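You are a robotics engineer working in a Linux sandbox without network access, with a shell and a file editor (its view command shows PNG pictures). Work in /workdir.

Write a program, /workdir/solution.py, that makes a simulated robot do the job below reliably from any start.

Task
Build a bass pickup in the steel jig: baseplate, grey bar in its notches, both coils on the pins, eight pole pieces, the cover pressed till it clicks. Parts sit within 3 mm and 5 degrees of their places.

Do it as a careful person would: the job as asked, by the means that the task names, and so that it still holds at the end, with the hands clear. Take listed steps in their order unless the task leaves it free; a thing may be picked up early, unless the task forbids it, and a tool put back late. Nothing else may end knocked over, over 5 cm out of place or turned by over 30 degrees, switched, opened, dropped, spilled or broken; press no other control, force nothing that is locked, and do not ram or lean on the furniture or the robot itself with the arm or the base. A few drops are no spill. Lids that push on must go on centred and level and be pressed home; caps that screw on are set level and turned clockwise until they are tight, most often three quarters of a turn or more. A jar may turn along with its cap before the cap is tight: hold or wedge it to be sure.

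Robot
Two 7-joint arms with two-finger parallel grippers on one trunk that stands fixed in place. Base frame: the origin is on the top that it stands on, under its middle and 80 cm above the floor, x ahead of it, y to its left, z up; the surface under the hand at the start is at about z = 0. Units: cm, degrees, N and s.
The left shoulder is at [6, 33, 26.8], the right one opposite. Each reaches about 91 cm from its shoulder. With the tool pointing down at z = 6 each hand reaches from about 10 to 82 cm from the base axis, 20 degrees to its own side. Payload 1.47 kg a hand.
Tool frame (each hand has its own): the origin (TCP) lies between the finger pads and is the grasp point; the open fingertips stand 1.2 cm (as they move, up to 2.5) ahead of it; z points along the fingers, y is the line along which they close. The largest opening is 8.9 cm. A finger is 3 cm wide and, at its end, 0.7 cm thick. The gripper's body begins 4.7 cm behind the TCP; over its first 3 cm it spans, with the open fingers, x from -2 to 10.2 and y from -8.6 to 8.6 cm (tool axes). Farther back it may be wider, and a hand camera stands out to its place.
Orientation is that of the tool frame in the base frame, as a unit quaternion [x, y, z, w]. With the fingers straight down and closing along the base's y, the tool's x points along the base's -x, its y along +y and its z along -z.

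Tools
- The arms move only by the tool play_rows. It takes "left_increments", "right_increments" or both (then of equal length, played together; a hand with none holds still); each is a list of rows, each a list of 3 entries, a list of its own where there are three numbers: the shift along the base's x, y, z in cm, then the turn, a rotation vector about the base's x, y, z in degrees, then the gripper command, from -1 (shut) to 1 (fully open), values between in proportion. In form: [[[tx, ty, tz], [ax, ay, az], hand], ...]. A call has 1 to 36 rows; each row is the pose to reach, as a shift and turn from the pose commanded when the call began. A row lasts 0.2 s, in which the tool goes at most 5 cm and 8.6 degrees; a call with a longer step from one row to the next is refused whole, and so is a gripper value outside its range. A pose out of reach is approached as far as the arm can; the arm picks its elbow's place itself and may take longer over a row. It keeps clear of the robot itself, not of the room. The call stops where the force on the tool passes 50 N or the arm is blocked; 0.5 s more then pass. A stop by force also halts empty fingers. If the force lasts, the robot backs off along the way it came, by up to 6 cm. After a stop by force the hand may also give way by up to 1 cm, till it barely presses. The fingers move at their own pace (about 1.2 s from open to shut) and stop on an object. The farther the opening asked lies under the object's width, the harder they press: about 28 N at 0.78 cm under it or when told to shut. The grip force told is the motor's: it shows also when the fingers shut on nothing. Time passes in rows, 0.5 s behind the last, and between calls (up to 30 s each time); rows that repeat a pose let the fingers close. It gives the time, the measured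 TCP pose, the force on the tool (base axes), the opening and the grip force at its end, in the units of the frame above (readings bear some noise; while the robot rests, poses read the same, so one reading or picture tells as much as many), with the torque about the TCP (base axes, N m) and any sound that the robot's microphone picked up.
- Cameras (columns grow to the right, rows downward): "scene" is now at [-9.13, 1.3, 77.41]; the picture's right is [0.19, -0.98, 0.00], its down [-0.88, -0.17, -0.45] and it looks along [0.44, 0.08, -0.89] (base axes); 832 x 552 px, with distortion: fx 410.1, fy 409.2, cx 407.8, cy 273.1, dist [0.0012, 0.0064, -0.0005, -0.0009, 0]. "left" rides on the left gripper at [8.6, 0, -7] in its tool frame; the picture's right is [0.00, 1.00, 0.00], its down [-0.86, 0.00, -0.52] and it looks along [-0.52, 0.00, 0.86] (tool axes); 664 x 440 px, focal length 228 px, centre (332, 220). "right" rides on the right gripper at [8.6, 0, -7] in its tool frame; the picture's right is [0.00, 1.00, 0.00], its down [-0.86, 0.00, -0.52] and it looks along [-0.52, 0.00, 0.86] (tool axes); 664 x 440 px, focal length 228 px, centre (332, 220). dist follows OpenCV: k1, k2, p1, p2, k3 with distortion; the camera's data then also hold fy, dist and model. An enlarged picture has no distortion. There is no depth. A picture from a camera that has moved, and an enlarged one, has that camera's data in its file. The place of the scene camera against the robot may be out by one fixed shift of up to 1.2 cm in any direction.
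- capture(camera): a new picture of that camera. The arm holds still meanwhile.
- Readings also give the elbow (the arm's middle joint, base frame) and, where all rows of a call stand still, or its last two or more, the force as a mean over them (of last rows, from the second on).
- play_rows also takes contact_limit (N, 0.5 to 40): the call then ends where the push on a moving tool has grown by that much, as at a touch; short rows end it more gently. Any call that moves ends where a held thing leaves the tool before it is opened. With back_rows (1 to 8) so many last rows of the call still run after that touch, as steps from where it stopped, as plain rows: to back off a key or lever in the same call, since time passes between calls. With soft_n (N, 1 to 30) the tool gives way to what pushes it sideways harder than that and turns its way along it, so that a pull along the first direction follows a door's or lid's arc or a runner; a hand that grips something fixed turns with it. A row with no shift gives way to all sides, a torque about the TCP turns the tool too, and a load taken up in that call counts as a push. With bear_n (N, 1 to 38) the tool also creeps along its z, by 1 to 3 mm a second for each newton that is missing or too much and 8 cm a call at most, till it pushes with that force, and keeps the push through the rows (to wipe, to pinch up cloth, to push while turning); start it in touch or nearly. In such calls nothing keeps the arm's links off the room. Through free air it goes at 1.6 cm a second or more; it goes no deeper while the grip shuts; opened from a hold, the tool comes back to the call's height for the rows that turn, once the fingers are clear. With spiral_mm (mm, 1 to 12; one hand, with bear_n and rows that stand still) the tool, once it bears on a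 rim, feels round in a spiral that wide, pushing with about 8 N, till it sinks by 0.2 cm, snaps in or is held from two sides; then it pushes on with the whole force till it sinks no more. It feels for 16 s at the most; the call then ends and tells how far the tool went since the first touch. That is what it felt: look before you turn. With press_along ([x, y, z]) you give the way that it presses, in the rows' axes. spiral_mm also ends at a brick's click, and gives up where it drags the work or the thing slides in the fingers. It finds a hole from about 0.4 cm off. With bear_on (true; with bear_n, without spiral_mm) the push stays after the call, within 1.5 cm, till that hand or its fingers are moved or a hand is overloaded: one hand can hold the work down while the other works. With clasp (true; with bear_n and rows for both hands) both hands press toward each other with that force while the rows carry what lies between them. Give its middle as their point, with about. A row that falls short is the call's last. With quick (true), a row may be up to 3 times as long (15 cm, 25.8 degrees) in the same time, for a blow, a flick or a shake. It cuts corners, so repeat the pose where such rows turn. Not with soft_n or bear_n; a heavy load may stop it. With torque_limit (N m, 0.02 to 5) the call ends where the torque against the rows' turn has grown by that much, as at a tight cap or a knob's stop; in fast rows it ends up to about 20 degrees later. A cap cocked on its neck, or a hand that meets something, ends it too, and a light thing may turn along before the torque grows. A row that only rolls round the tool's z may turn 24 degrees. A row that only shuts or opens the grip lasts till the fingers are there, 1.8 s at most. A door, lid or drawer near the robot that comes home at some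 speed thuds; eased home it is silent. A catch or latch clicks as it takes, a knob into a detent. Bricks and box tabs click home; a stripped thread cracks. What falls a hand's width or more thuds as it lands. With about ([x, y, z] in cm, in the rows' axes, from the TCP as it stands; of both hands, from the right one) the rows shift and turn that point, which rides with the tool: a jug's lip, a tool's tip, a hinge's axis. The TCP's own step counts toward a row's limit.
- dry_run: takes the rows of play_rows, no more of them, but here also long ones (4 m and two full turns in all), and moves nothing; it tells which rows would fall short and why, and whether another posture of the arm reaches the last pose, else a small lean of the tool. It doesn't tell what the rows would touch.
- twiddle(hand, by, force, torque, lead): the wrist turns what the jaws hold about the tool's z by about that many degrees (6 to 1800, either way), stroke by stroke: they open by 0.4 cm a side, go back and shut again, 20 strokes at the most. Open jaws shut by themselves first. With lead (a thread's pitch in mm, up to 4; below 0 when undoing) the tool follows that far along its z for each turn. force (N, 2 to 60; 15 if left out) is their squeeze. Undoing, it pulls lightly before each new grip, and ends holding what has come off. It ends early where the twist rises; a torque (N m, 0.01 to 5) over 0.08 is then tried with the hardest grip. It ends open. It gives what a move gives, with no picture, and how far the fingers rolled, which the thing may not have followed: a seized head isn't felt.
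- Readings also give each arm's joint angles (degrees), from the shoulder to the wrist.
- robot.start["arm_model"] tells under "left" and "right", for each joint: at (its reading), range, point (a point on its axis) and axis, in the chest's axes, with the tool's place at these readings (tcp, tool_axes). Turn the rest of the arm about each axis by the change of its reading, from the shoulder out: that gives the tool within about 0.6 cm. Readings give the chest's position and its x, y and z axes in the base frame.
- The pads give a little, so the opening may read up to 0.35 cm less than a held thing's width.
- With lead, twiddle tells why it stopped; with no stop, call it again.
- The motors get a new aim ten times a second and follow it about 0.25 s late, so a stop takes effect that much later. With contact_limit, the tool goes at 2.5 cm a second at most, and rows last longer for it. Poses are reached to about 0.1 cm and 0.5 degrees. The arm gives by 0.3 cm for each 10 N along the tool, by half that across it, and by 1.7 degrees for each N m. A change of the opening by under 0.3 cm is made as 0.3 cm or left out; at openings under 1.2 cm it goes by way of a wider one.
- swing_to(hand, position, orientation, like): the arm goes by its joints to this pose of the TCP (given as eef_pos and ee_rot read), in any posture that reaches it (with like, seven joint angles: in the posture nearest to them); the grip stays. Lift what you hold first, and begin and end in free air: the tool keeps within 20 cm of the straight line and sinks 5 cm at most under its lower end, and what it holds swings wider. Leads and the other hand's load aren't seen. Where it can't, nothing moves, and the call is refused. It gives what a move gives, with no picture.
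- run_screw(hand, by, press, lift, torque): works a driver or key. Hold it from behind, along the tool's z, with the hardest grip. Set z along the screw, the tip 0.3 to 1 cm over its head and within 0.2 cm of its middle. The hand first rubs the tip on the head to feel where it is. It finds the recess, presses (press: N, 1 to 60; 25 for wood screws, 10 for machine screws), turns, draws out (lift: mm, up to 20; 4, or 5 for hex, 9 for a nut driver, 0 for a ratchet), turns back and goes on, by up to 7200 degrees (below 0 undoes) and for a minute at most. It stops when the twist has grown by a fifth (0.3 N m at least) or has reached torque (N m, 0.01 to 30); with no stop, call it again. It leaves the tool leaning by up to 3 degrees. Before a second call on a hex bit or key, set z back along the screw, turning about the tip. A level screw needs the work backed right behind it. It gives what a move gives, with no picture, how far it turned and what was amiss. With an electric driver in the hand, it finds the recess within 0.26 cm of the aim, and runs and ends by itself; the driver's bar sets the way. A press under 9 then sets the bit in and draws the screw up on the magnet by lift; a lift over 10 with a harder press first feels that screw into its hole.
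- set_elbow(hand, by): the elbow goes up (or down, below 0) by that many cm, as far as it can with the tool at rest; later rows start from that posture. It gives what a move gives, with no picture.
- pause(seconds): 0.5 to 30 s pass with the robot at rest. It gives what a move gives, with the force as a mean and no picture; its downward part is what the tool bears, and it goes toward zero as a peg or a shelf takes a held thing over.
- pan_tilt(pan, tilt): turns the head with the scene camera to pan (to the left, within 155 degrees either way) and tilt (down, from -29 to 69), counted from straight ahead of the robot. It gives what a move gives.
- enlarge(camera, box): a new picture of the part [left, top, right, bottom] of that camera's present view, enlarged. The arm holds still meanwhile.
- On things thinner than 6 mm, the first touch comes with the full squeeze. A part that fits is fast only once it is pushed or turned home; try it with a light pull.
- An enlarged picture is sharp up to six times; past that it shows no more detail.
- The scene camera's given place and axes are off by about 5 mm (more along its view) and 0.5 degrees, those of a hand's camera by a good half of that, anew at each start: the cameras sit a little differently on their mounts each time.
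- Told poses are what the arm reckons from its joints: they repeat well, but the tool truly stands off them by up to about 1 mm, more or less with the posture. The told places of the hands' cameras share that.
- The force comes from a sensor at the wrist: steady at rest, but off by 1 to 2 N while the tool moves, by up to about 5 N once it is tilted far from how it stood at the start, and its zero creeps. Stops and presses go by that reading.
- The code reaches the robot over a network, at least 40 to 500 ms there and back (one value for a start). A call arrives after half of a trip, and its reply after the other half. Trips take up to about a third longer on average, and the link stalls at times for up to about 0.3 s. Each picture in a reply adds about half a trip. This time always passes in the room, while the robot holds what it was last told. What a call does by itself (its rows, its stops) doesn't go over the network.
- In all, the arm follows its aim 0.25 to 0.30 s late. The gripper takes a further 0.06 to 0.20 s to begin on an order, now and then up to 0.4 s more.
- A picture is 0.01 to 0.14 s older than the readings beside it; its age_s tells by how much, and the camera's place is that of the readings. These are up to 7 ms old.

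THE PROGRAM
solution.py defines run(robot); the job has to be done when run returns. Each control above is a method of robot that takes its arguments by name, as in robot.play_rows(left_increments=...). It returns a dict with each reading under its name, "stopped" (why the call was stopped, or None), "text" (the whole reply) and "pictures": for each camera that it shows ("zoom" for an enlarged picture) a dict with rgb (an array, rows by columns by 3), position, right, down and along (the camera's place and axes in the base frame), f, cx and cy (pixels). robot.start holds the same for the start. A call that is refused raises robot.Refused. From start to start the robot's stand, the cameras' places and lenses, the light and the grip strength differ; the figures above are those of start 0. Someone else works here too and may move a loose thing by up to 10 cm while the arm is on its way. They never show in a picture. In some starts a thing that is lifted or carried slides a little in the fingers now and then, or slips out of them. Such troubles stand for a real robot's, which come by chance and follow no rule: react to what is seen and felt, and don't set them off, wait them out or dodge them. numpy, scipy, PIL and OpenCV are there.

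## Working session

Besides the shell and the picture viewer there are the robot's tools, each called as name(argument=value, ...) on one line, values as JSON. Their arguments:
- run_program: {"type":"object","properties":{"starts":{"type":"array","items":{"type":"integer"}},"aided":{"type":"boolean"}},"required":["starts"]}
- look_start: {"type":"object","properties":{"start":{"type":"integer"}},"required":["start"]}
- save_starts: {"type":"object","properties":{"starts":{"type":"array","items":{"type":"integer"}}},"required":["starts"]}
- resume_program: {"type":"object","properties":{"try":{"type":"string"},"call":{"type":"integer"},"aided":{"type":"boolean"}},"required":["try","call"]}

Start 0 reads:
t: 0.0
left_eef_pos: [37.86, 26.61, 29.74]
left_ee_rot: [0.001, 1.0, 0.0, 0.0]
left_wrist_force: [0.0, 0.0, 0.0]
left_ft_torque: [0.0, 0.0, 0.0]
left_gripper_width: 8.9
left_finger_force: 0.1
left_joint angles: [78.5, -50.8, -45.6, 131.0, -33.6, 89.6, -134.1]
left_elbow: [5.61, 53.71, 48.21]
right_eef_pos: [37.86, -10.1, 33.6]
right_ee_rot: [0.001, 1.0, 0.0, 0.0]
right_wrist_force: [0.0, 0.0, 0.0]
right_ft_torque: [0.0, 0.0, 0.0]
right_gripper_width: 8.9
right_finger_force: 0.2
right_joint angles: [47.7, -17.0, -10.1, 116.3, -3.0, 80.5, -141.4]
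right_elbow: [4.2, -36.29, 56.3]
chest position: [-0.01, 0.02, 26.8]
chest axes: [[1.0, -0.0002, 0.0], [0.0002, 1.0, 0.0], [0.0, 0.0, 1.0]]
head pan, tilt: [10.7, 63.2]
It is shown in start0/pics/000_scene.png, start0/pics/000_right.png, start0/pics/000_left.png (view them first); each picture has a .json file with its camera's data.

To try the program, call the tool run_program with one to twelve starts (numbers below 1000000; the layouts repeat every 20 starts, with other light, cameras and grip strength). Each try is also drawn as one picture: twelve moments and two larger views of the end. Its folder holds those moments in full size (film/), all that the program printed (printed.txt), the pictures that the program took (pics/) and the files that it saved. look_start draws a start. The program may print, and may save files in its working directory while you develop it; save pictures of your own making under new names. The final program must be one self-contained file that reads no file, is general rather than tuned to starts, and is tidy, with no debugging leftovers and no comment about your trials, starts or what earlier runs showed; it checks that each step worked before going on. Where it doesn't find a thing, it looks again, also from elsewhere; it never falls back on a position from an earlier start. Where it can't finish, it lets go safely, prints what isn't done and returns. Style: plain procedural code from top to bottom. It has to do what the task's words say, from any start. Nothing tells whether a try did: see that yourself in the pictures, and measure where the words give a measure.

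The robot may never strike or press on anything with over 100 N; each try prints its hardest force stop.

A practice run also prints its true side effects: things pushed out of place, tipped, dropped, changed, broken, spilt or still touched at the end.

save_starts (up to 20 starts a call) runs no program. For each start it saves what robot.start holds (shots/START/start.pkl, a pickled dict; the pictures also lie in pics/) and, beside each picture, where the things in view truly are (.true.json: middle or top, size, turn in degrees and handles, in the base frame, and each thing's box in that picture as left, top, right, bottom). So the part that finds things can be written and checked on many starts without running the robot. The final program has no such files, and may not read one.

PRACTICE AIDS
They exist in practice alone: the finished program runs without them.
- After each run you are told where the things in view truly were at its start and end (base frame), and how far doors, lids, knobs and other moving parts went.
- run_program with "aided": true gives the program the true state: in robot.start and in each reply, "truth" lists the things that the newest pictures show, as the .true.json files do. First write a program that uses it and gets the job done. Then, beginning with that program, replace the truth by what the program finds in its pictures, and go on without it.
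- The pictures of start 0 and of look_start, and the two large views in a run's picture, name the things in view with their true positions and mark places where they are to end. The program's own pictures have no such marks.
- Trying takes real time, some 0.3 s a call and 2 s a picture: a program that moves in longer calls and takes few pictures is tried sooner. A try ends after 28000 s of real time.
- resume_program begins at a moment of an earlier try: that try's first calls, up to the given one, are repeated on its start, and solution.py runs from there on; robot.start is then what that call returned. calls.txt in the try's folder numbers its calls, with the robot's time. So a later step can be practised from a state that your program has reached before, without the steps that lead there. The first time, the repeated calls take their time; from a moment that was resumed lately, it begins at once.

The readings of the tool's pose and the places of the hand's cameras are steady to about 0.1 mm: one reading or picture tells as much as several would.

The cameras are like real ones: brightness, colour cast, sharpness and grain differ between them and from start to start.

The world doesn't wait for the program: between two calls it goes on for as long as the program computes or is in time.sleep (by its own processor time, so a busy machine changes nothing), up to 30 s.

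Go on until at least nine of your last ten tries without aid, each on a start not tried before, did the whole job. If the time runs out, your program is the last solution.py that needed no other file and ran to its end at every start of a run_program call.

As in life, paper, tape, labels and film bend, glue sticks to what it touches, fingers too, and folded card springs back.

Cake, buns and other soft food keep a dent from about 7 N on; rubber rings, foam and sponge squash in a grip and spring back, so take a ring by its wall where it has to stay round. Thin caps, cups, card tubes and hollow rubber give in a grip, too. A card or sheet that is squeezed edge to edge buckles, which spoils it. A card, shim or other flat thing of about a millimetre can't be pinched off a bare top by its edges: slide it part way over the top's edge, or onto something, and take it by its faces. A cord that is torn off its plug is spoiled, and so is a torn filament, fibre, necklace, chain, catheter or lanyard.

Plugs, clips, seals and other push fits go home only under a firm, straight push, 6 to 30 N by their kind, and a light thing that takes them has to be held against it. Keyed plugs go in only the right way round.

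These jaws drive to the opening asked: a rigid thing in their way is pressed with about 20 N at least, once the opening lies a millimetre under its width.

```bash
cd /workdir; ls -laR . | head -50; cat start0/pics/*.json; nproc; free -g; python3 -c "import cv2, numpy, scipy; print(cv2.__version__, numpy.__version__, scipy.__version__)"
```

```text
.:
total 16
drwxr-xr-x  4 agent agent 4096 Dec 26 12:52 .
drwxr-xr-x 22 root  root  4096 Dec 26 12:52 ..
drwxr-xr-x  2 agent agent 4096 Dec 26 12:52 pics
drwxr-xr-x  3 agent agent 4096 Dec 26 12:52 start0

./pics:
total 8
drwxr-xr-x 2 agent agent 4096 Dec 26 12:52 .
drwxr-xr-x 4 agent agent 4096 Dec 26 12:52 ..

./start0:
total 12
drwxr-xr-x 3 agent agent 4096 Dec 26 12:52 .
drwxr-xr-x 4 agent agent 4096 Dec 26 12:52 ..
drwxr-xr-x 2 agent agent 4096 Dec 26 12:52 pics

./start0/pics:
total 1664
drwxr-xr-x 2 agent agent   4096 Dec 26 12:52 .
drwxr-xr-x 3 agent agent   4096 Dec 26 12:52 ..
-rw-r--r-- 1 agent agent    189 Jan  1  1970 000_left.json
-rw-r--r-- 1 agent agent 483147 Jan  1  1970 000_left.png
-rw-r--r-- 1 agent agent    194 Jan  1  1970 000_right.json
-rw-r--r-- 1 agent agent 470322 Jan  1  1970 000_right.png
-rw-r--r-- 1 agent agent    272 Jan  1  1970 000_scene.json
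-rw-r--r-- 1 agent agent 725513 Jan  1  1970 000_scene.png
{"position": [29.24, 26.58, 36.74], "right": [0.0007, 1.0, 0.0016], "down": [0.8555, -0.0014, 0.518], "along": [0.518, 0.0011, -0.8555], "f": 228.0, "cx": 332.0, "cy": 220.0, "age_s": 0.03}{"position": [29.39, -10.06, 40.59], "right": [0.0014, 1.0, 0.0005], "down": [0.8556, -0.0015, 0.5175], "along": [0.5175, -0.0003, -0.8556], "f": 228.0, "cx": 332.0, "cy": 220.0, "age_s": 0.048}{"position": [-9.13, 1.3, 77.41], "right": [0.1857, -0.9826, 0.0], "down": [-0.8772, -0.1658, -0.4507], "along": [0.4428, 0.0837, -0.8927], "f": 410.1, "cx": 407.8, "cy": 273.1, "fy": 409.2, "dist": [0.0012, 0.0064, -0.0005, -0.0009, 0], "model": "radial", "age_s": 0.053}2
               total        used        free      shared  buff/cache   available
Mem:               3           0           3           0           0           3
Swap:              0           0           0
4.12.0 2.3.5 1.16.1
```

View /workdir/start0/pics/000_scene.png

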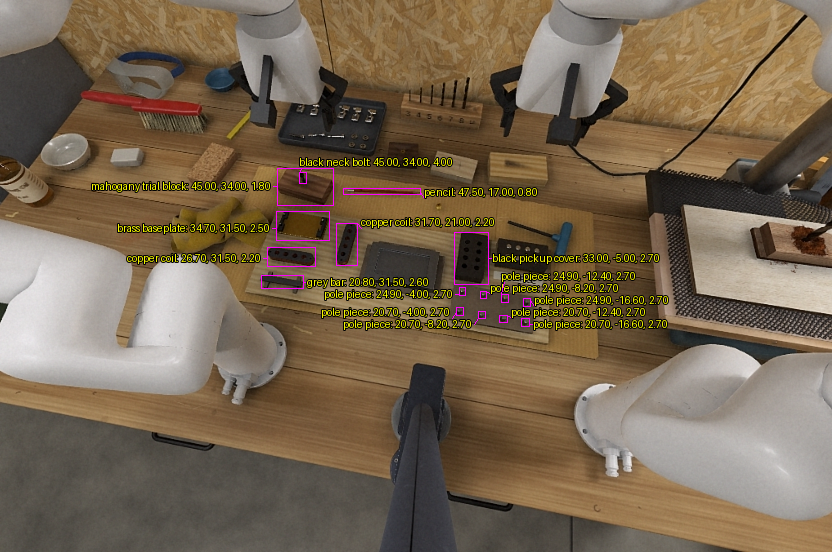

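View /workdir/start0/pics/000_right.png

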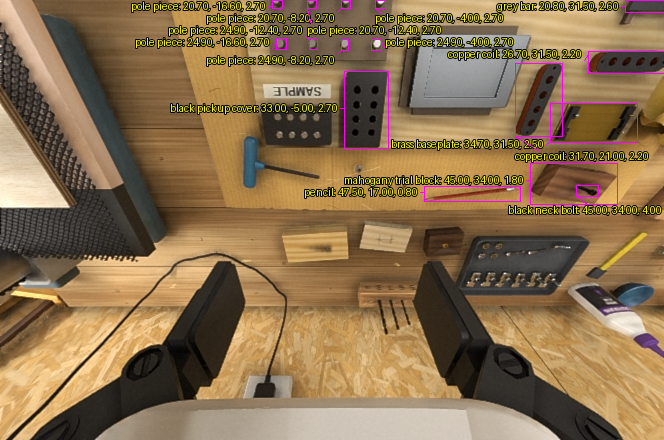

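View /workdir/start0/pics/000_left.png

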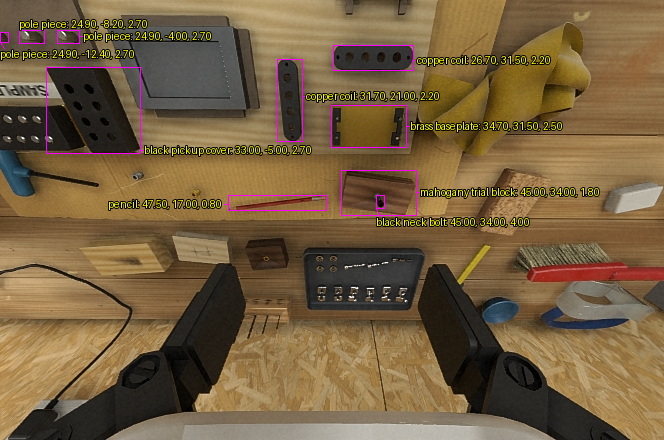

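save_starts(starts=[0,1,2,3,4,5,6,7,8,9,10,11,12,13,14,15,16,17,18,19])

```text
shots/0: start.pkl, pics/000_scene.true.json, pics/000_right.true.json, pics/000_left.true.json
shots/1: start.pkl, pics/000_scene.true.json, pics/000_right.true.json, pics/000_left.true.json
shots/2: start.pkl, pics/000_scene.true.json, pics/000_right.true.json, pics/000_left.true.json
shots/3: start.pkl, pics/000_scene.true.json, pics/000_right.true.json, pics/000_left.true.json
shots/4: start.pkl, pics/000_scene.true.json, pics/000_right.true.json, pics/000_left.true.json
shots/5: start.pkl, pics/000_scene.true.json, pics/000_right.true.json, pics/000_left.true.json
shots/6: start.pkl, pics/000_scene.true.json, pics/000_right.true.json, pics/000_left.true.json
shots/7: start.pkl, pics/000_scene.true.json, pics/000_right.true.json, pics/000_left.true.json
shots/8: start.pkl, pics/000_scene.true.json, pics/000_right.true.json, pics/000_left.true.json
shots/9: start.pkl, pics/000_scene.true.json, pics/000_right.true.json, pics/000_left.true.json
shots/10: start.pkl, pics/000_scene.true.json, pics/000_right.true.json, pics/000_left.true.json
shots/11: start.pkl, pics/000_scene.true.json, pics/000_right.true.json, pics/000_left.true.json
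shots/12: start.pkl, pics/000_scene.true.json, pics/000_right.true.json, pics/000_left.true.json
shots/13: start.pkl, pics/000_scene.true.json, pics/000_right.true.json, pics/000_left.true.json
shots/14: start.pkl, pics/000_scene.true.json, pics/000_right.true.json, pics/000_left.true.json
shots/15: start.pkl, pics/000_scene.true.json, pics/000_right.true.json, pics/000_left.true.json
shots/16: start.pkl, pics/000_scene.true.json, pics/000_right.true.json, pics/000_left.true.json
shots/17: start.pkl, pics/000_scene.true.json, pics/000_right.true.json, pics/000_left.true.json
shots/18: start.pkl, pics/000_scene.true.json, pics/000_right.true.json, pics/000_left.true.json
shots/19: start.pkl, pics/000_scene.true.json, pics/000_right.true.json, pics/000_left.true.json
```

```bash
cd /workdir; ls -R shots/0; cat shots/0/pics/000_scene.true.json; echo; python3 -c "
import pickle
d=pickle.load(open('shots/0/start.pkl','rb'))
for k,v in d.items():
    if k=='pictures':
        for c,p in v.items(): print(c,{a:(b.shape if a=='rgb' else b) for a,b in p.items()})
    else: print(k,repr(v))
"
```

```text
shots/0:
pics
start.pkl

shots/0/pics:
000_left.json
000_left.png
000_left.true.json
000_right.json
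000_right.png
000_right.true.json
000_scene.json
000_scene.png
000_scene.true.json
{"time_s": 0.0, "things": [{"name": "brass baseplate", "centre": [34.7, 31.5, 2.5], "size": [10.2, 5.6, 1.8], "yaw": -90.0, "tilt": 0, "foot_top_z": [1.6, 3.4], "box": [276, 211, 329, 240]}, {"name": "grey bar", "centre": [20.8, 31.5, 2.6], "size": [8.4, 1.2, 0.6], "yaw": -90.0, "tilt": 0, "foot_top_z": [2.3, 2.9], "box": [261, 275, 303, 288]}, {"name": "copper coil", "centre": [26.7, 31.5, 2.2], "size": [9.6, 2.4, 1.3], "yaw": -90.0, "tilt": 0, "foot_top_z": [1.6, 2.9], "box": [267, 247, 315, 266]}, {"name": "copper coil", "centre": [31.7, 21.0, 2.2], "size": [9.6, 2.4, 1.3], "yaw": 0.0, "tilt": 0, "foot_top_z": [1.6, 2.9], "box": [336, 223, 357, 265]}, {"name": "pole piece", "centre": [20.7, -4.0, 2.7], "size": [1.0, 1.0, 2.2], "yaw": -90.0, "tilt": 0, "foot_top_z": [1.6, 3.8], "box": [456, 307, 463, 315]}, {"name": "pole piece", "centre": [20.7, -8.2, 2.7], "size": [1.0, 1.0, 2.2], "yaw": -90.0, "tilt": 0, "foot_top_z": [1.6, 3.8], "box": [478, 311, 485, 318]}, {"name": "pole piece", "centre": [20.7, -12.4, 2.7], "size": [1.0, 1.0, 2.2], "yaw": -90.0, "tilt": 0, "foot_top_z": [1.6, 3.8], "box": [499, 315, 507, 322]}, {"name": "pole piece", "centre": [20.7, -16.6, 2.7], "size": [1.0, 1.0, 2.2], "yaw": -90.0, "tilt": 0, "foot_top_z": [1.6, 3.8], "box": [521, 318, 529, 326]}, {"name": "pole piece", "centre": [24.9, -4.0, 2.7], "size": [1.0, 1.0, 2.2], "yaw": -90.0, "tilt": 0, "foot_top_z": [1.6, 3.8], "box": [459, 287, 465, 295]}, {"name": "pole piece", "centre": [24.9, -8.2, 2.7], "size": [1.0, 1.0, 2.2], "yaw": -90.0, "tilt": 0, "foot_top_z": [1.6, 3.8], "box": [480, 291, 486, 298]}, {"name": "pole piece", "centre": [24.9, -12.4, 2.7], "size": [1.0, 1.0, 2.2], "yaw": -90.0, "tilt": 0, "foot_top_z":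 [1.6, 3.8], "box": [501, 294, 508, 302]}, {"name": "pole piece", "centre": [24.9, -16.6, 2.7], "size": [1.0, 1.0, 2.2], "yaw": -90.0, "tilt": 0, "foot_top_z": [1.6, 3.8], "box": [523, 298, 530, 306]}, {"name": "black pickup cover", "centre": [33.0, -5.0, 2.7], "size": [10.2, 5.6, 2.2], "yaw": 0.0, "tilt": 0, "foot_top_z": [1.6, 3.8], "box": [454, 232, 488, 284]}, {"name": "black neck bolt", "centre": [45.0, 34.0, 4.0], "size": [1.0, 1.0, 4.1], "yaw": -98.0, "tilt": 0, "foot_top_z": [1.9, 6.0], "box": [299, 172, 306, 183]}, {"name": "mahogany trial block", "centre": [45.0, 34.0, 1.8], "size": [11.0, 5.6, 2.7], "yaw": -98.0, "tilt": 0, "foot_top_z": [0.4, 3.1], "box": [277, 168, 333, 205]}, {"name": "pencil", "centre": [47.5, 17.0, 0.8], "size": [17.2, 0.8, 0.8], "yaw": -82.0, "tilt": 0, "foot_top_z": [0.4, 1.2], "box": [343, 188, 420, 194]}]}
stopped None
text 't: 0.0\nleft_eef_pos: [37.86, 26.61, 29.74]\nleft_ee_rot: [0.001, 1.0, 0.0, 0.0]\nleft_wrist_force: [0.0, 0.0, 0.0]\nleft_ft_torque: [0.0, 0.0, 0.0]\nleft_gripper_width: 8.9\nleft_finger_force: 0.1\nleft_joint angles: [78.5, -50.8, -45.6, 131.0, -33.6, 89.6, -134.1]\nleft_elbow: [5.61, 53.71, 48.21]\nright_eef_pos: [37.86, -10.1, 33.6]\nright_ee_rot: [0.001, 1.0, 0.0, 0.0]\nright_wrist_force: [0.0, 0.0, 0.0]\nright_ft_torque: [0.0, 0.0, 0.0]\nright_gripper_width: 8.9\nright_finger_force: 0.2\nright_joint angles: [47.7, -17.0, -10.1, 116.3, -3.0, 80.5, -141.4]\nright_elbow: [4.2, -36.29, 56.3]\nchest position: [-0.01, 0.02, 26.8]\nchest axes: [[1.0, -0.0002, 0.0], [0.0002, 1.0, 0.0], [0.0, 0.0, 1.0]]\nhead pan, tilt: [10.7, 63.2]'
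t 0.0
left_eef_pos [37.86, 26.61, 29.74]
left_ee_rot [0.001, 1.0, 0.0, 0.0]
left_wrist_force [0.0, 0.0, 0.0]
left_ft_torque [0.0, 0.0, 0.0]
left_gripper_width 8.9
left_finger_force 0.1
left_joint angles [78.5, -50.8, -45.6, 131.0, -33.6, 89.6, -134.1]
left_elbow [5.61, 53.71, 48.21]
right_eef_pos [37.86, -10.1, 33.6]
right_ee_rot [0.001, 1.0, 0.0, 0.0]
right_wrist_force [0.0, 0.0, 0.0]
right_ft_torque [0.0, 0.0, 0.0]
right_gripper_width 8.9
right_finger_force 0.2
right_joint angles [47.7, -17.0, -10.1, 116.3, -3.0, 80.5, -141.4]
right_elbow [4.2, -36.29, 56.3]
chest position [-0.01, 0.02, 26.8]
chest axes [[1.0, -0.0002, 0.0], [0.0002, 1.0, 0.0], [0.0, 0.0, 1.0]]
head pan, tilt [10.7, 63.2]
scene {'position': array([-9.13,  1.3 , 77.41]), 'right': array([ 0.1857, -0.9826,  0.    ]), 'down': array([-0.8772, -0.1658, -0.4507]), 'along': array([ 0.4428,  0.0837, -0.8927]), 'f': 410.1, 'cx': 407.8, 'cy': 273.1, 'fy': 409.2, 'dist': array([ 0.0012,  0.0064, -0.0005, -0.0009,  0.    ]), 'model': 'radial', 'age_s': 0.053, 'rgb': (552, 832, 3)}
right {'position': array([ 29.39, -10.06,  40.59]), 'right': array([1.4e-03, 1.0e+00, 5.0e-04]), 'down': array([ 0.8556, -0.0015,  0.5175]), 'along': array([ 5.175e-01, -3.000e-04, -8.556e-01]), 'f': 228.0, 'cx': 332.0, 'cy': 220.0, 'age_s': 0.048, 'rgb': (440, 664, 3)}
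left {'position': array([29.24, 26.58, 36.74]), 'right': array([7.0e-04, 1.0e+00, 1.6e-03]), 'down': array([ 0.8555, -0.0014,  0.518 ]), 'along': array([ 0.518 ,  0.0011, -0.8555]), 'f': 228.0, 'cx': 332.0, 'cy': 220.0, 'age_s': 0.03, 'rgb': (440, 664, 3)}
arm_model {'left': {'at': [78.52, -50.78, -45.59, 131.04, -33.63, 89.63, -134.13], 'range': [[-175.0, 175.0], [-116.0, 118.0], [-175.0, 175.0], [-3.0, 181.0], [-175.0, 175.0], [-95.0, 178.0], [-175.0, 175.0]], 'point': [[6.0, 33.0, 0.0], [6.0, 33.0, 0.0], [1.48, 55.24, 18.53], [5.62, 53.71, 21.38], [32.56, 32.07, 27.62], [32.56, 32.07, 27.62], [37.85, 26.61, 17.92]], 'axis': [[0.0, 0.0, -1.0], [0.98, 0.199, 0.0], [0.1542, -0.7592, -0.6323], [0.5959, 0.582, -0.5534], [-0.6957, 0.7183, 0.0062], [0.7183, 0.6957, 0.0006], [-0.0005, -0.0003, 1.0]], 'slides': [False, False, False, False, False, False, False], 'tcp': [37.86, 26.62, 2.94], 'tool_axes': [[-1.0, 0.0008, -0.0005], [0.0008, 1.0, 0.0003], [0.0005, 0.0003, -1.0]]}, 'right': {'at': [47.68, -17.04, -10.1, 116.32, -3.02, 80.51, -141.42], 'range': [[-175.0, 175.0], [-116.0, 118.0], [-175.0, 175.0], [-3.0, 181.0], [-175.0, 175.0], [-95.0, 178.0], [-175.0, 175.0]], 'point': [[6.0, -33.0, 0.0], [6.0, -33.0, 0.0], [0.22, -39.35, 28.02], [4.23, -36.31, 29.53], [31.91, -14.8, 31.5], [31.91, -14.8, 31.5], [37.86, -10.08, 21.8]], 'axis': [[0.0, 0.0, 1.0], [-0.7394, 0.6733, 0.0], [-0.1973, -0.2166, 0.9561], [-0.615, 0.7868, 0.0514], [0.7718, 0.614, -0.1654], [-0.6227, 0.7825, -0.0006], [0.0, -0.0008, -1.0]], 'slides': [False, False, False, False, False, False, False], 'tcp': [37.86, -10.09, 6.82], 'tool_axes': [[-1.0, 0.0012, 0.0], [0.0012, 1.0, -0.0008], [0.0, -0.0008, -1.0]]}}
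```

```bash
cd /workdir; mkdir -p v; python3 -c "
import cv2,numpy as np
for k in range(4):
    ims=[]
    for s in range(k*6,min(20,k*6+6)):
        im=cv2.imread(f'shots/{s}/pics/000_scene.png')
        im=cv2.resize(im,(832,552))
        cv2.putText(im,str(s),(10,30),0,1,(0,0,255),2)
        ims.append(im)
    while len(ims)<6: ims.append(np.zeros_like(ims[0]))
    cv2.imwrite(f'v/m{k}.png',np.vstack([np.hstack(ims[i:i+2]) for i in (0,2,4)]))
"
```

```text
(no output)
```

View /workdir/v/m0.png

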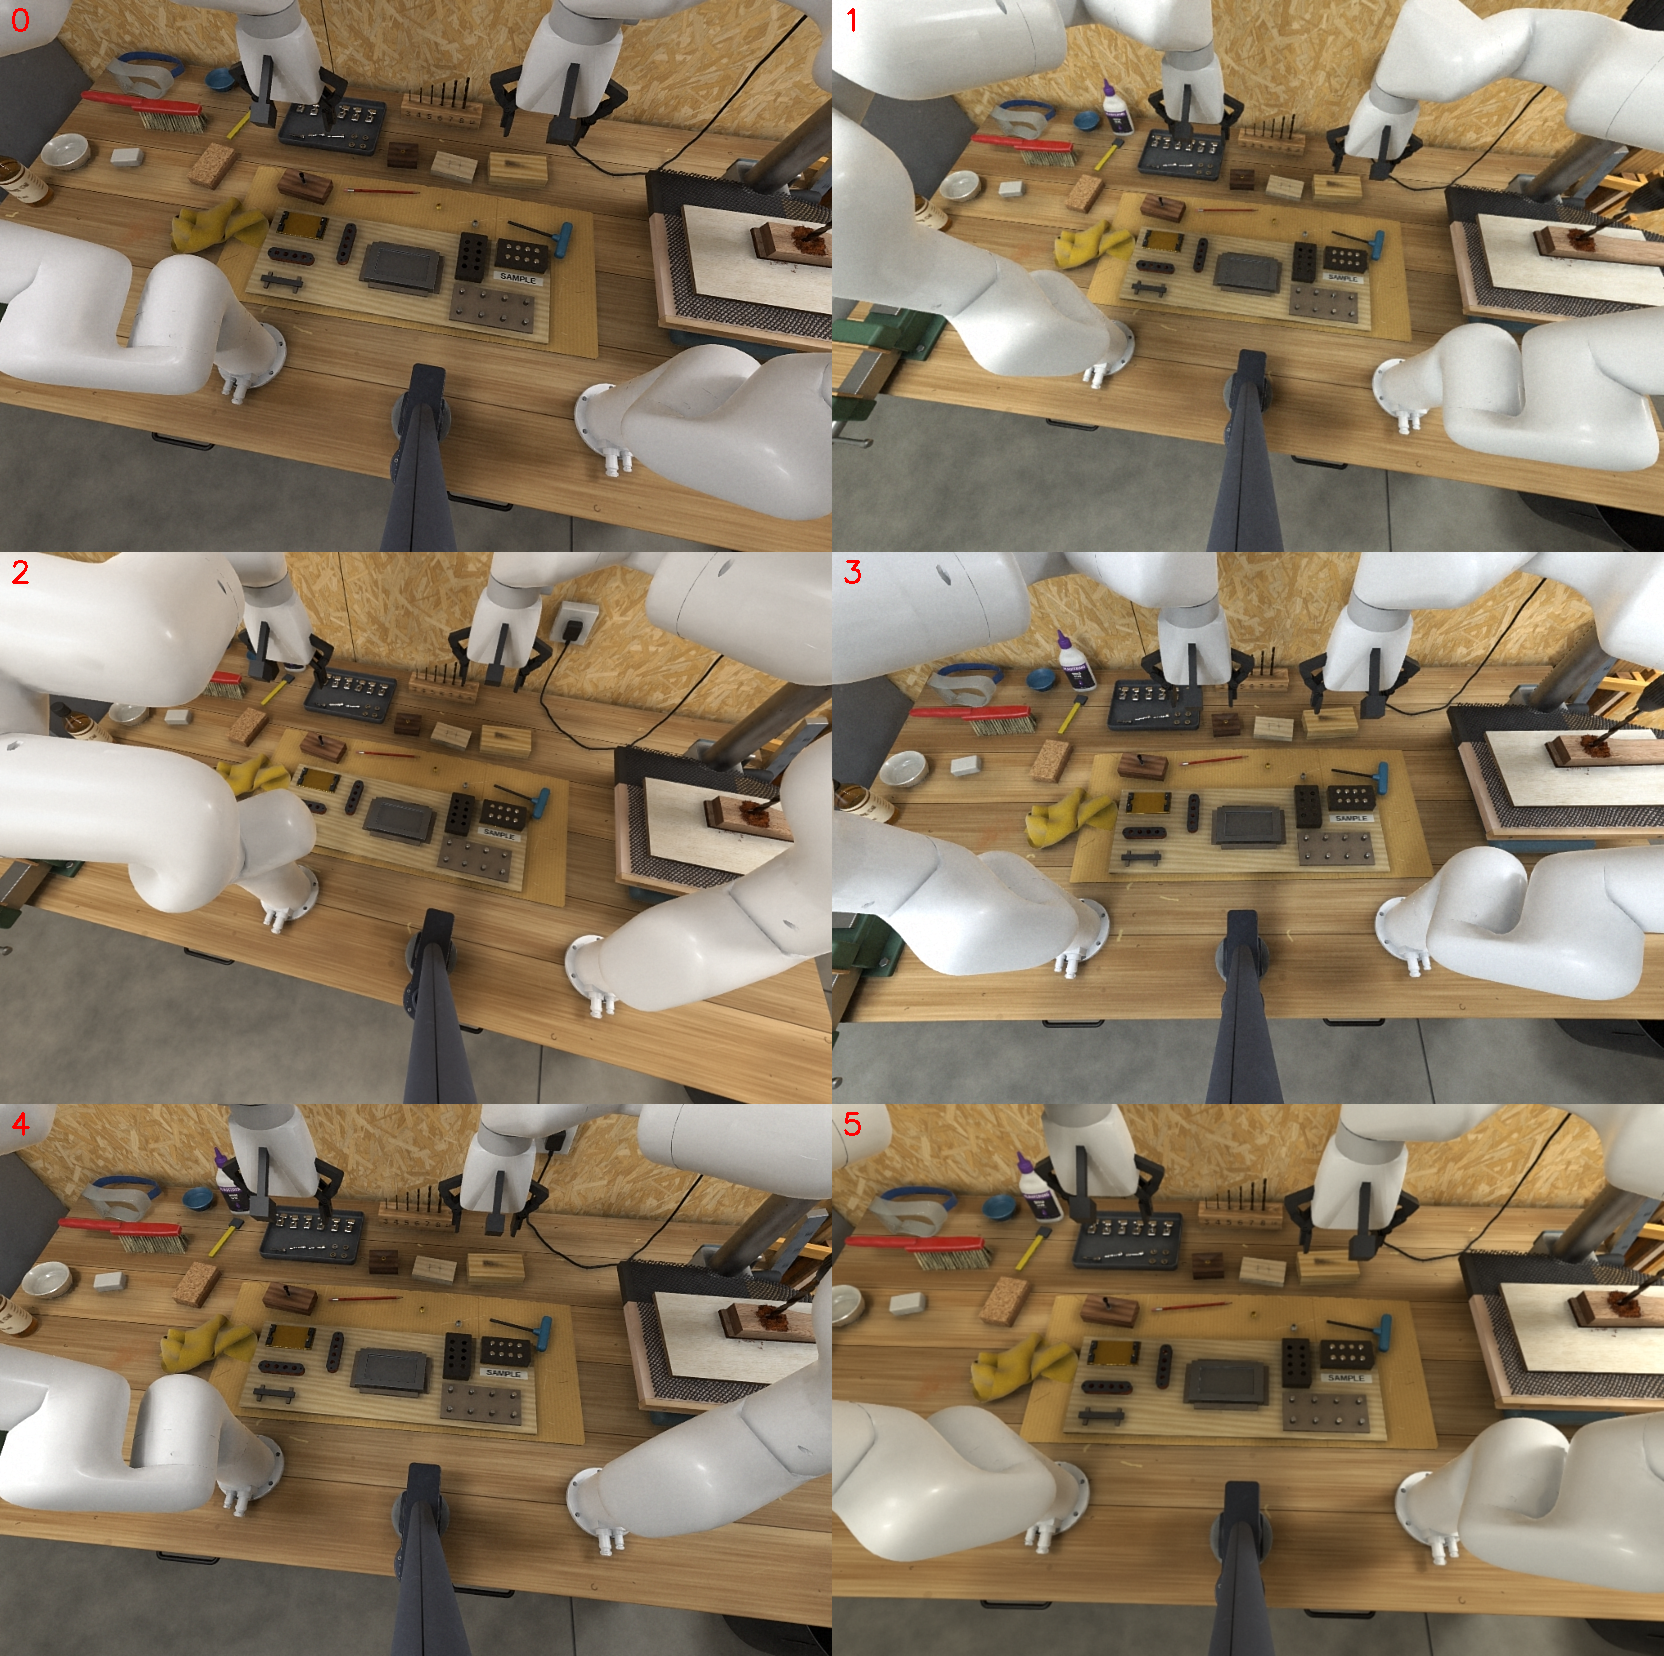

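```bash
cd /workdir; python3 -c "
import json,pickle
for s in range(20):
    T=json.load(open(f'shots/{s}/pics/000_scene.true.json'))['things']
    d=pickle.load(open(f'shots/{s}/start.pkl','rb'))
    print(s, d['left_eef_pos'], d['right_eef_pos'], d['head pan, tilt'], d['chest position'])
    pp=[t for t in T if t['name']=='pole piece']
    print('   ', '; '.join(f\"{t['name'].split()[-1]} {t['centre']} {t['yaw']}\" for t in T if t['name'] not in ('pole piece','pencil','black neck bolt','mahogany trial block')))
    print('    poles',len(pp), pp[0]['centre'], pp[-1]['centre'], pp[0]['yaw'], set((t['name'],tuple(t['size'])) for t in T)-set((t['name'],tuple(t['size'])) for t in json.load(open('shots/0/pics/000_scene.true.json'))['things']))
"
```

```text
0 [37.86, 26.61, 29.74] [37.86, -10.1, 33.6] [10.7, 63.2] [-0.01, 0.02, 26.8]
    baseplate [34.7, 31.5, 2.5] -90.0; bar [20.8, 31.5, 2.6] -90.0; coil [26.7, 31.5, 2.2] -90.0; coil [31.7, 21.0, 2.2] 0.0; cover [33.0, -5.0, 2.7] 0.0
    poles 8 [20.7, -4.0, 2.7] [24.9, -16.6, 2.7] -90.0 set()
1 [43.6, 15.73, 29.83] [43.1, -16.85, 26.21] [7.1, 63.6] [0.01, -0.01, 26.78]
    baseplate [34.7, 26.5, 2.5] -90.0; bar [20.8, 26.5, 2.6] -90.0; coil [26.7, 26.5, 2.2] -90.0; coil [31.7, 16.0, 2.2] 0.0; cover [33.0, -10.0, 2.7] 0.0; insert [42.5, -10.0, 1.0] -70.0; key [42.6, -23.6, 1.4] -12.0
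    poles 8 [20.7, -9.0, 2.7] [24.9, -21.6, 2.7] -90.0 {('long hex key', (9.2, 2.0, 13.4)), ('steel threaded insert', (1.2, 1.2, 1.3))}
2 [40.0, 36.08, 29.8] [46.24, 0.21, 31.07] [13.5, 62.5] [0.02, 0.0, 26.81]
    baseplate [34.7, 36.5, 2.5] -90.0; coil [26.7, 36.5, 2.2] -90.0; coil [31.7, 26.0, 2.2] 0.0; cover [33.0, 0.0, 2.7] 0.0; insert [42.5, 0.0, 1.0] -70.0; insert [45.5, 8.5, 1.0] -70.0
    poles 8 [20.7, 1.0, 2.7] [24.9, -11.6, 2.7] -90.0 {('steel threaded insert', (1.2, 1.2, 1.3)), ('brass threaded insert', (1.2, 1.2, 1.3))}
3 [38.57, 6.58, 30.49] [35.27, -16.99, 32.22] [-0.4, 63.1] [0.01, 0.01, 26.8]
    baseplate [34.7, 21.5, 2.5] -90.0; bar [20.8, 21.5, 2.6] -90.0; coil [26.7, 21.5, 2.2] -90.0; coil [31.7, 11.0, 2.2] 0.0; cover [33.0, -15.0, 2.7] 0.0; jig [28.2, -1.5, 2.7] -90.0; sheet [33.8, -2.0, 0.2] -89.0
    poles 8 [20.7, -14.0, 2.7] [24.9, -26.6, 2.7] -90.0 {('steel pickup jig', (14.0, 8.4, 2.2)), ('cardboard sheet', (78.0, 35.0, 0.4))}
4 [39.63, 23.86, 32.23] [45.79, -6.7, 26.78] [5.9, 63.1] [0.01, -0.0, 26.82]
    baseplate [34.7, 31.5, 2.5] -90.0; bar [20.8, 31.5, 2.6] -90.0; coil [26.7, 31.5, 2.2] -90.0; coil [31.7, 21.0, 2.2] 0.0; cover [33.0, -5.0, 2.7] 0.0; insert [42.5, -5.0, 1.0] -70.0; insert [45.5, 3.5, 1.0] -70.0; block [58.5, -13.0, 1.7] -85.0
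    poles 8 [20.7, -4.0, 2.7] [24.9, -16.6, 2.7] -90.0 {('pine block', (13.0, 7.0, 3.4)), ('steel threaded insert', (1.2, 1.2, 1.3)), ('brass threaded insert', (1.2, 1.2, 1.3))}
5 [41.65, 20.13, 31.77] [36.88, -13.03, 31.4] [2.2, 63.1] [-0.0, -0.0, 26.8]
    baseplate [34.7, 26.5, 2.5] -90.0; bar [20.8, 26.5, 2.6] -90.0; coil [26.7, 26.5, 2.2] -90.0; coil [31.7, 16.0, 2.2] 0.0; cover [33.0, -10.0, 2.7] 0.0; insert [42.5, -10.0, 1.0] -70.0
    poles 8 [20.7, -9.0, 2.7] [24.9, -21.6, 2.7] -90.0 {('steel threaded insert', (1.2, 1.2, 1.3))}
6 [46.41, 42.98, 30.97] [46.25, -1.8, 31.22] [17.2, 63.0] [-0.01, -0.01, 26.8]
    baseplate [34.7, 36.5, 2.5] -90.0; bar [20.8, 36.5, 2.6] -90.0; coil [26.7, 36.5, 2.2] -90.0; coil [31.7, 26.0, 2.2] 0.0; cover [33.0, 0.0, 2.7] 0.0; insert [42.5, 0.0, 1.0] -70.0
    poles 8 [20.7, 1.0, 2.7] [24.9, -11.6, 2.7] -90.0 {('steel threaded insert', (1.2, 1.2, 1.3))}
7 [49.19, 9.03, 32.01] [39.77, -23.73, 33.62] [5.6, 59.7] [-0.02, -0.03, 26.79]
    baseplate [34.7, 21.5, 2.5] -90.0; bar [20.8, 21.5, 2.6] -90.0; coil [26.7, 21.5, 2.2] -90.0; coil [31.7, 11.0, 2.2] 0.0; cover [33.0, -15.0, 2.7] 0.0; block [58.5, 4.0, 1.4] -84.0
    poles 8 [20.7, -14.0, 2.7] [24.9, -26.6, 2.7] -90.0 {('walnut trial block', (7.0, 5.6, 2.7))}
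8 [37.3, 27.47, 34.79] [37.72, -10.62, 31.43] [2.6, 62.8] [-0.01, 0.0, 26.8]
    baseplate [34.7, 31.5, 2.5] -90.0; bar [20.8, 31.5, 2.6] -90.0; coil [26.7, 31.5, 2.2] -90.0; coil [31.7, 21.0, 2.2] 0.0; cover [33.0, -5.0, 2.7] 0.0; insert [42.5, -5.0, 1.0] -70.0; key [42.6, -18.6, 1.4] -12.0
    poles 8 [20.7, -4.0, 2.7] [24.9, -16.6, 2.7] -90.0 {('long hex key', (9.2, 2.0, 13.4)), ('steel threaded insert', (1.2, 1.2, 1.3))}
9 [35.54, 16.32, 31.76] [35.52, -16.49, 32.77] [4.8, 62.7] [-0.0, 0.01, 26.81]
    baseplate [34.7, 26.5, 2.5] -90.0; bar [20.8, 26.5, 2.6] -90.0; coil [26.7, 26.5, 2.2] -90.0; coil [31.7, 16.0, 2.2] 0.0; cover [33.0, -10.0, 2.7] 0.0; jig [28.2, 3.5, 2.7] -90.0; insert [42.5, -10.0, 1.0] -70.0
    poles 8 [20.7, -9.0, 2.7] [24.9, -21.6, 2.7] -90.0 {('steel threaded insert', (1.2, 1.2, 1.3)), ('steel pickup jig', (14.0, 8.4, 2.2))}
10 [44.63, 42.13, 31.07] [45.98, -5.41, 34.2] [42.3, 65.7] [-0.0, 0.0, 26.8]
    baseplate [34.7, 36.5, 2.5] -90.0; coil [26.7, 36.5, 2.2] -90.0; coil [31.7, 26.0, 2.2] 0.0; cover [33.0, 0.0, 2.7] 0.0; insert [42.5, 0.0, 1.0] -70.0; bolt [60.3, 46.0, 0.8] -173.0
    poles 8 [20.7, 1.0, 2.7] [24.9, -11.6, 2.7] -90.0 {('steel threaded insert', (1.2, 1.2, 1.3)), ('neck bolt', (1.0, 1.0, 4.1))}
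11 [38.36, 7.9, 33.42] [33.63, -20.06, 35.36] [7.0, 63.4] [0.01, -0.0, 26.8]
    baseplate [34.7, 21.5, 2.5] -90.0; bar [20.8, 21.5, 2.6] -90.0; coil [26.7, 21.5, 2.2] -90.0; coil [31.7, 11.0, 2.2] 0.0; cover [33.0, -15.0, 2.7] 0.0; jig [28.2, -1.5, 2.7] -90.0
    poles 8 [20.7, -14.0, 2.7] [24.9, -26.6, 2.7] -90.0 {('steel pickup jig', (14.0, 8.4, 2.2))}
12 [42.96, 47.92, 36.63] [46.17, -3.17, 32.07] [6.0, 63.6] [-0.0, 0.01, 26.83]
    baseplate [34.7, 36.5, 2.5] -90.0; bar [20.8, 36.5, 2.6] -90.0; coil [26.7, 36.5, 2.2] -90.0; coil [31.7, 26.0, 2.2] 0.0; cover [33.0, 0.0, 2.7] 0.0; insert [42.5, 0.0, 1.0] -70.0; block [58.5, -8.0, 1.7] -85.0; insert [45.5, 8.5, 1.0] -70.0
    poles 7 [20.7, 1.0, 2.7] [24.9, -11.6, 2.7] -90.0 {('pine block', (13.0, 7.0, 3.4)), ('steel threaded insert', (1.2, 1.2, 1.3)), ('brass threaded insert', (1.2, 1.2, 1.3))}
13 [38.45, 7.36, 31.03] [39.29, -24.5, 30.15] [-9.5, 64.5] [-0.0, -0.01, 26.79]
    baseplate [34.7, 21.5, 2.5] -90.0; bar [20.8, 21.5, 2.6] -90.0; coil [26.7, 21.5, 2.2] -90.0; coil [31.7, 11.0, 2.2] 0.0; cover [33.0, -15.0, 2.7] 0.0; key [42.6, -28.6, 1.4] -12.0; insert [42.5, -15.0, 1.0] -70.0; jig [28.2, -1.5, 2.7] -90.0
    poles 8 [20.7, -14.0, 2.7] [24.9, -26.6, 2.7] -90.0 {('long hex key', (9.2, 2.0, 13.4)), ('steel threaded insert', (1.2, 1.2, 1.3)), ('steel pickup jig', (14.0, 8.4, 2.2))}
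14 [43.94, 47.35, 32.84] [46.29, -0.06, 26.16] [9.2, 62.9] [-0.01, -0.0, 26.82]
    baseplate [34.7, 36.5, 2.5] -90.0; coil [26.7, 36.5, 2.2] -90.0; coil [31.7, 26.0, 2.2] 0.0; cover [33.0, 0.0, 2.7] 0.0; insert [42.5, 0.0, 1.0] -70.0; insert [45.5, 8.5, 1.0] -70.0; offcut [57.5, 6.5, 0.9] -97.0; block [58.5, -8.0, 1.7] -85.0
    poles 8 [20.7, 1.0, 2.7] [24.9, -11.6, 2.7] -90.0 {('pine block', (13.0, 7.0, 3.4)), ('steel threaded insert', (1.2, 1.2, 1.3)), ('brass threaded insert', (1.2, 1.2, 1.3)), ('maple offcut', (10.0, 6.0, 1.8))}
15 [38.17, 8.82, 30.91] [40.38, -22.52, 30.1] [4.6, 63.3] [-0.0, 0.02, 26.79]
    baseplate [34.7, 21.5, 2.5] -90.0; bar [20.8, 21.5, 2.6] -90.0; coil [26.7, 21.5, 2.2] -90.0; coil [31.7, 11.0, 2.2] 0.0; cover [33.0, -15.0, 2.7] 0.0; insert [42.5, -15.0, 1.0] -70.0; key [42.6, -28.6, 1.4] -12.0
    poles 8 [20.7, -14.0, 2.7] [24.9, -26.6, 2.7] -90.0 {('long hex key', (9.2, 2.0, 13.4)), ('steel threaded insert', (1.2, 1.2, 1.3))}
16 [37.82, 10.0, 33.41] [39.29, -24.48, 27.72] [11.4, 64.6] [0.02, 0.01, 26.81]
    baseplate [34.7, 21.5, 2.5] -90.0; bar [20.8, 21.5, 2.6] -90.0; coil [26.7, 21.5, 2.2] -90.0; coil [31.7, 11.0, 2.2] 0.0; cover [33.0, -15.0, 2.7] 0.0; key [42.6, -28.6, 1.4] -12.0; insert [42.5, -15.0, 1.0] -70.0; block [58.5, -23.0, 1.7] -85.0
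    poles 8 [20.7, -14.0, 2.7] [24.9, -26.6, 2.7] -90.0 {('long hex key', (9.2, 2.0, 13.4)), ('steel threaded insert', (1.2, 1.2, 1.3)), ('pine block', (13.0, 7.0, 3.4))}
17 [43.61, 15.53, 27.68] [41.17, -21.22, 28.49] [-13.5, 68.8] [-0.01, 0.0, 26.79]
    baseplate [34.7, 21.5, 2.5] -90.0; bar [20.8, 21.5, 2.6] -90.0; coil [26.7, 21.5, 2.2] -90.0; coil [31.7, 11.0, 2.2] 0.0; cover [33.0, -15.0, 2.7] 0.0; insert [42.5, -15.0, 1.0] -70.0
    poles 8 [20.7, -14.0, 2.7] [24.9, -26.6, 2.7] -90.0 {('steel threaded insert', (1.2, 1.2, 1.3))}
18 [37.42, 11.6, 32.69] [40.89, -21.68, 26.4] [-10.3, 63.9] [-0.0, -0.0, 26.79]
    baseplate [34.7, 21.5, 2.5] -90.0; bar [20.8, 21.5, 2.6] -90.0; coil [26.7, 21.5, 2.2] -90.0; coil [31.7, 11.0, 2.2] 0.0; cover [33.0, -15.0, 2.7] 0.0; insert [42.5, -15.0, 1.0] -70.0; key [42.6, -28.6, 1.4] -12.0; insert [45.5, -6.5, 1.0] -70.0
    poles 8 [20.7, -14.0, 2.7] [24.9, -26.6, 2.7] -90.0 {('long hex key', (9.2, 2.0, 13.4)), ('steel threaded insert', (1.2, 1.2, 1.3)), ('brass threaded insert', (1.2, 1.2, 1.3))}
19 [38.07, 9.31, 29.8] [35.2, -17.12, 33.03] [0.1, 63.2] [0.01, 0.0, 26.78]
    baseplate [34.7, 21.5, 2.5] -90.0; bar [20.8, 21.5, 2.6] -90.0; coil [26.7, 21.5, 2.2] -90.0; coil [31.7, 11.0, 2.2] 0.0; cover [33.0, -15.0, 2.7] 0.0; jig [28.2, -1.5, 2.7] -90.0
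    poles 8 [20.7, -14.0, 2.7] [24.9, -26.6, 2.7] -90.0 {('steel pickup jig', (14.0, 8.4, 2.2))}
```

```bash
cd /workdir; cat > lib0.py <<'EOF'
import numpy as np, cv2, json, pickle
from scipy.spatial.transform import Rotation as Rot
R=None; last=None
def upd(r):
    global last
    last=r
    return r
def pose(h):
    return np.array(last[h+'_eef_pos'],float), Rot.from_quat(last[h+'_ee_rot'])
def down(yaw=0,pitch=0):
    return Rot.from_euler('z',yaw,degrees=True)*Rot.from_euler('y',pitch,degrees=True)*Rot.from_quat([0,1,0,0])
GR={'left':1,'right':1}
def go(h,p,rot=None,g=None,step=4.5,hold=0,**kw):
    p0,r0=pose(h)
    if rot is None: rot=r0
    if g is not None: GR[h]=g
    d=np.array(p,float)-p0; w=(rot*r0.inv()).as_rotvec(degrees=True)
    n=int(max(1,np.ceil(np.linalg.norm(d)/step),np.ceil(np.linalg.norm(w)/8)))
    rows=[[(d*k/n).tolist(),(w*k/n).tolist(),GR[h]] for k in range(1,n+1)]
    rows+= [rows[-1]]*hold
    r=upd(R.play_rows(**{h+'_increments':rows},**kw))
    print(h,'go',np.round(p,2),'->',r[h+'_eef_pos'],r[h+'_ee_rot'],r['stopped'],r[h+'_wrist_force'],r[h+'_gripper_width'],r['t'],list(r.get('pictures',{}).keys()))
    return r
def proj(c,P):
    d=np.array(P,float)-c['position']
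    z=d@c['along']
    return np.array([c['cx']+c['f']*(d@c['right'])/z, c['cy']+c['f']*(d@c['down'])/z]).T
def camof(h):
    p,r=pose(h)
    return dict(position=p+r.apply([8.6,0,-7]),right=r.apply([0,1,0]),down=r.apply([-.8556,0,-.5176]),along=r.apply([-.5176,0,.8556]),f=228,cx=332,cy=220)
def zoom(h,P,w):
    c=camof(h); u,v=proj(c,P); z=(np.array(P)-c['position'])@c['along']
    a=w/2*228/z
    box=[int(max(0,u-a)),int(max(0,v-a*.75)),int(min(664,u+a)),int(min(440,v+a*.75))]
    r=R.enlarge(camera=h,box=box)
    z=r['pictures']['zoom']
    print('zoom',box,z['rgb'].shape,{k:v for k,v in z.items() if k!='rgb'})
    return z
def lookfrom(h,P,dist,yaw=0,pitch=0):
    rot=down(yaw,pitch)
    cam=np.array(P)-dist*rot.apply([-.5176,0,.8556])
    return go(h,cam-rot.apply([8.6,0,-7]),rot)
EOF
cat lib0.py > solution.py; cat >> solution.py <<'EOF'
def run(robot):
    global R
    R=robot; upd(robot.start)
    for P,w in [((34.7,31.5,2.5),14),((26.7,31.5,2.5),13),((20.8,31.5,2.5),13)]:
        r=lookfrom('left',P,20,0,15)
        if P[0]>30: print(r['text'])
        zoom('left',P,w)
    lookfrom('left',(34.7,31.5,2.5),20,0,-15); zoom('left',(34.7,31.5,2.5),14)
    lookfrom('left',(34.7,31.5,2.5),20,60,-15); zoom('left',(34.7,31.5,2.5),14)
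    zoom('left',(26.7,31.5,2.5),14)
    zoom('left',(20.8,31.5,2.5),14)
    lookfrom('left',(28.2,8.5,3),20,0,0); zoom('left',(28.2,8.5,3),18)
    go('left',(35,30,25),down())
    for P,w in [((33,-5,3),14),((33,-15,3),14),((22.8,-10,3),20)]:
        lookfrom('right',P,20,0,10); zoom('right',P,w)
    lookfrom('right',(22.8,-10,3),20,0,-15); zoom('right',(22.8,-10,3),12)
    lookfrom('right',(33,-10,3),20,0,-15); zoom('right',(33,-10,3),20)
    print(robot.capture(camera='right')['text'])
EOF
```

```text
(no output)
```

run_program(starts=[0])

```text
start 0: the program ran to its end; ended at 23 s after 26 calls; force stops 0; side effects: none; picture: runs/002_start0/film.png
truly, at the start (base frame, cm): brass baseplate middle [34.7, 31.5, 2.5], turned -90.0 degrees; grey bar middle [20.8, 31.5, 2.6], turned -90.0 degrees; copper coil middle [26.7, 31.5, 2.2], turned -90.0 degrees; copper coil middle [31.7, 21.0, 2.2], turned 0.0 degrees; pole piece middle [20.7, -4.0, 2.7], turned -90.0 degrees; pole piece middle [20.7, -8.2, 2.7], turned -90.0 degrees; pole piece middle [20.7, -12.4, 2.7], turned -90.0 degrees; pole piece middle [20.7, -16.6, 2.7], turned -90.0 degrees; pole piece middle [24.9, -4.0, 2.7], turned -90.0 degrees; pole piece middle [24.9, -8.2, 2.7], turned -90.0 degrees; pole piece middle [24.9, -12.4, 2.7], turned -90.0 degrees; pole piece middle [24.9, -16.6, 2.7], turned -90.0 degrees; black pickup cover middle [33.0, -5.0, 2.7], turned 0.0 degrees; black neck bolt middle [45.0, 34.0, 4.0], turned -98.0 degrees; mahogany trial block middle [45.0, 34.0, 1.8], turned -98.0 degrees; pencil middle [47.5, 17.0, 0.8], turned -82.0 degrees
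truly, at the end (base frame, cm): brass baseplate middle [34.7, 31.5, 2.5], turned -90.0 degrees; grey bar middle [20.8, 31.5, 2.6], turned -90.0 degrees; copper coil middle [26.7, 31.5, 2.2], turned -90.0 degrees; copper coil middle [31.7, 21.0, 2.2], turned 0.0 degrees; pole piece middle [20.7, -4.0, 2.7], turned -90.0 degrees; pole piece middle [20.7, -8.2, 2.7], turned -90.0 degrees; pole piece middle [20.7, -12.4, 2.7], turned -90.0 degrees; pole piece middle [20.7, -16.6, 2.7], turned -90.0 degrees; pole piece middle [24.9, -4.0, 2.7], turned -90.0 degrees; pole piece middle [24.9, -8.2, 2.7], turned -90.0 degrees; pole piece middle [24.9, -12.4, 2.7], turned -90.0 degrees; pole piece middle [24.9, -16.6, 2.7], turned -90.0 degrees; black pickup cover middle [33.0, -5.0, 2.7], turned 0.0 degrees; steel threaded insert middle [42.5, -5.0, 1.0], turned -70.0 degrees; pickup assembly board middle [28.2, 8.5, 2.3], turned -90.0 degrees; steel pickup jig middle [28.2, 8.5, 2.7], turned -90.0 degrees
23.5, 'age_s': 0.02}
left go [26.45  8.5  13.11] -> [26.44, 8.51, 13.13] [0.0, 1.0, 0.0, 0.0] None [-0.3, -0.3, -0.3] 8.9 11.7 []
zoom [229, 143, 434, 296] (440, 664, 3) {'position': array([17.83,  8.5 , 20.13]), 'right': array([-6.e-04,  1.e+00, -7.e-04]), 'down': array([0.8557, 0.0009, 0.5177]), 'along': array([ 5.177e-01, -3.000e-04, -8.557e-01]), 'f': 655.6, 'cx': 333.4, 'cy': 221.4, 'age_s': 0.02}
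left go [35 30 25] -> [34.93, 30.02, 24.92] [-0.001, 1.0, -0.004, 0.0] None [-0.4, 0.3, -0.7] 8.9 13.8 []
right go [33.03 -5.   13.26] -> [33.01, -4.97, 13.29] [0.0, 0.996, -0.002, -0.087] None [0.4, 0.2, 0.6] 8.9 15.5 []
zoom [252, 160, 411, 279] (440, 664, 3) {'position': array([25.9 , -4.89, 21.62]), 'right': array([-3.0e-04,  1.0e+00, -1.6e-03]), 'down': array([9.326e-01, 9.000e-04, 3.611e-01]), 'along': array([ 0.3611, -0.0013, -0.9326]), 'f': 842.9, 'cx': 333.8, 'cy': 221.8, 'age_s': 0.042}
right go [ 33.03 -15.    13.26] -> [33.03, -15.05, 13.25] [-0.001, 0.996, 0.002, -0.086] None [0.3, 0.4, 0.0] 8.9 17.1 []
zoom [252, 159, 411, 279] (440, 664, 3) {'position': array([ 25.91, -15.06,  21.6 ]), 'right': array([-5.0e-04,  1.0e+00,  5.5e-03]), 'down': array([ 0.9318, -0.0015,  0.363 ]), 'along': array([ 0.363 ,  0.0053, -0.9318]), 'f': 835.8, 'cx': 333.8, 'cy': 223.7, 'age_s': 0.044}
right go [ 22.83 -10.    13.26] -> [22.8, -10.0, 13.25] [0.0, 0.996, -0.002, -0.088] None [0.0, 0.3, 0.2] 8.9 18.6 []
zoom [218, 135, 446, 306] (440, 664, 3) {'position': array([15.7 , -9.98, 21.66]), 'right': array([-1.e-04,  1.e+00,  3.e-04]), 'down': array([ 9.336e-01, -1.000e-04,  3.584e-01]), 'along': array([ 3.584e-01,  3.000e-04, -9.336e-01]), 'f': 586.6, 'cx': 332.0, 'cy': 218.7, 'age_s': 0.034}
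right go [ 18.49 -10.    12.31] -> [18.53, -9.99, 12.26] [0.002, 0.991, 0.002, 0.133] None [0.3, 0.3, 0.2] 8.9 20.4 []
zoom [262, 168, 400, 271] (440, 664, 3) {'position': array([ 8.52, -9.94, 16.78]), 'right': array([0.0034, 1.    , 0.0075]), 'down': array([ 0.69  , -0.0078,  0.7237]), 'along': array([ 0.7237,  0.0027, -0.69  ]), 'f': 973.8, 'cx': 336.3, 'cy': 222.1, 'age_s': 0.033}
right go [ 28.69 -10.    12.31] -> [28.74, -10.05, 12.33] [-0.003, 0.992, 0.002, 0.127] None [-0.1, 0.0, 0.4] 8.9 22.1 []
zoom [217, 134, 445, 305] (440, 664, 3) {'position': array([ 18.76, -10.09,  16.88]), 'right': array([-0.0054,  1.    ,  0.0038]), 'down': array([0.6965, 0.0011, 0.7176]), 'along': array([ 0.7176,  0.0065, -0.6965]), 'f': 586.6, 'cx': 334.6, 'cy': 221.3, 'age_s': 0.025}
taken
```

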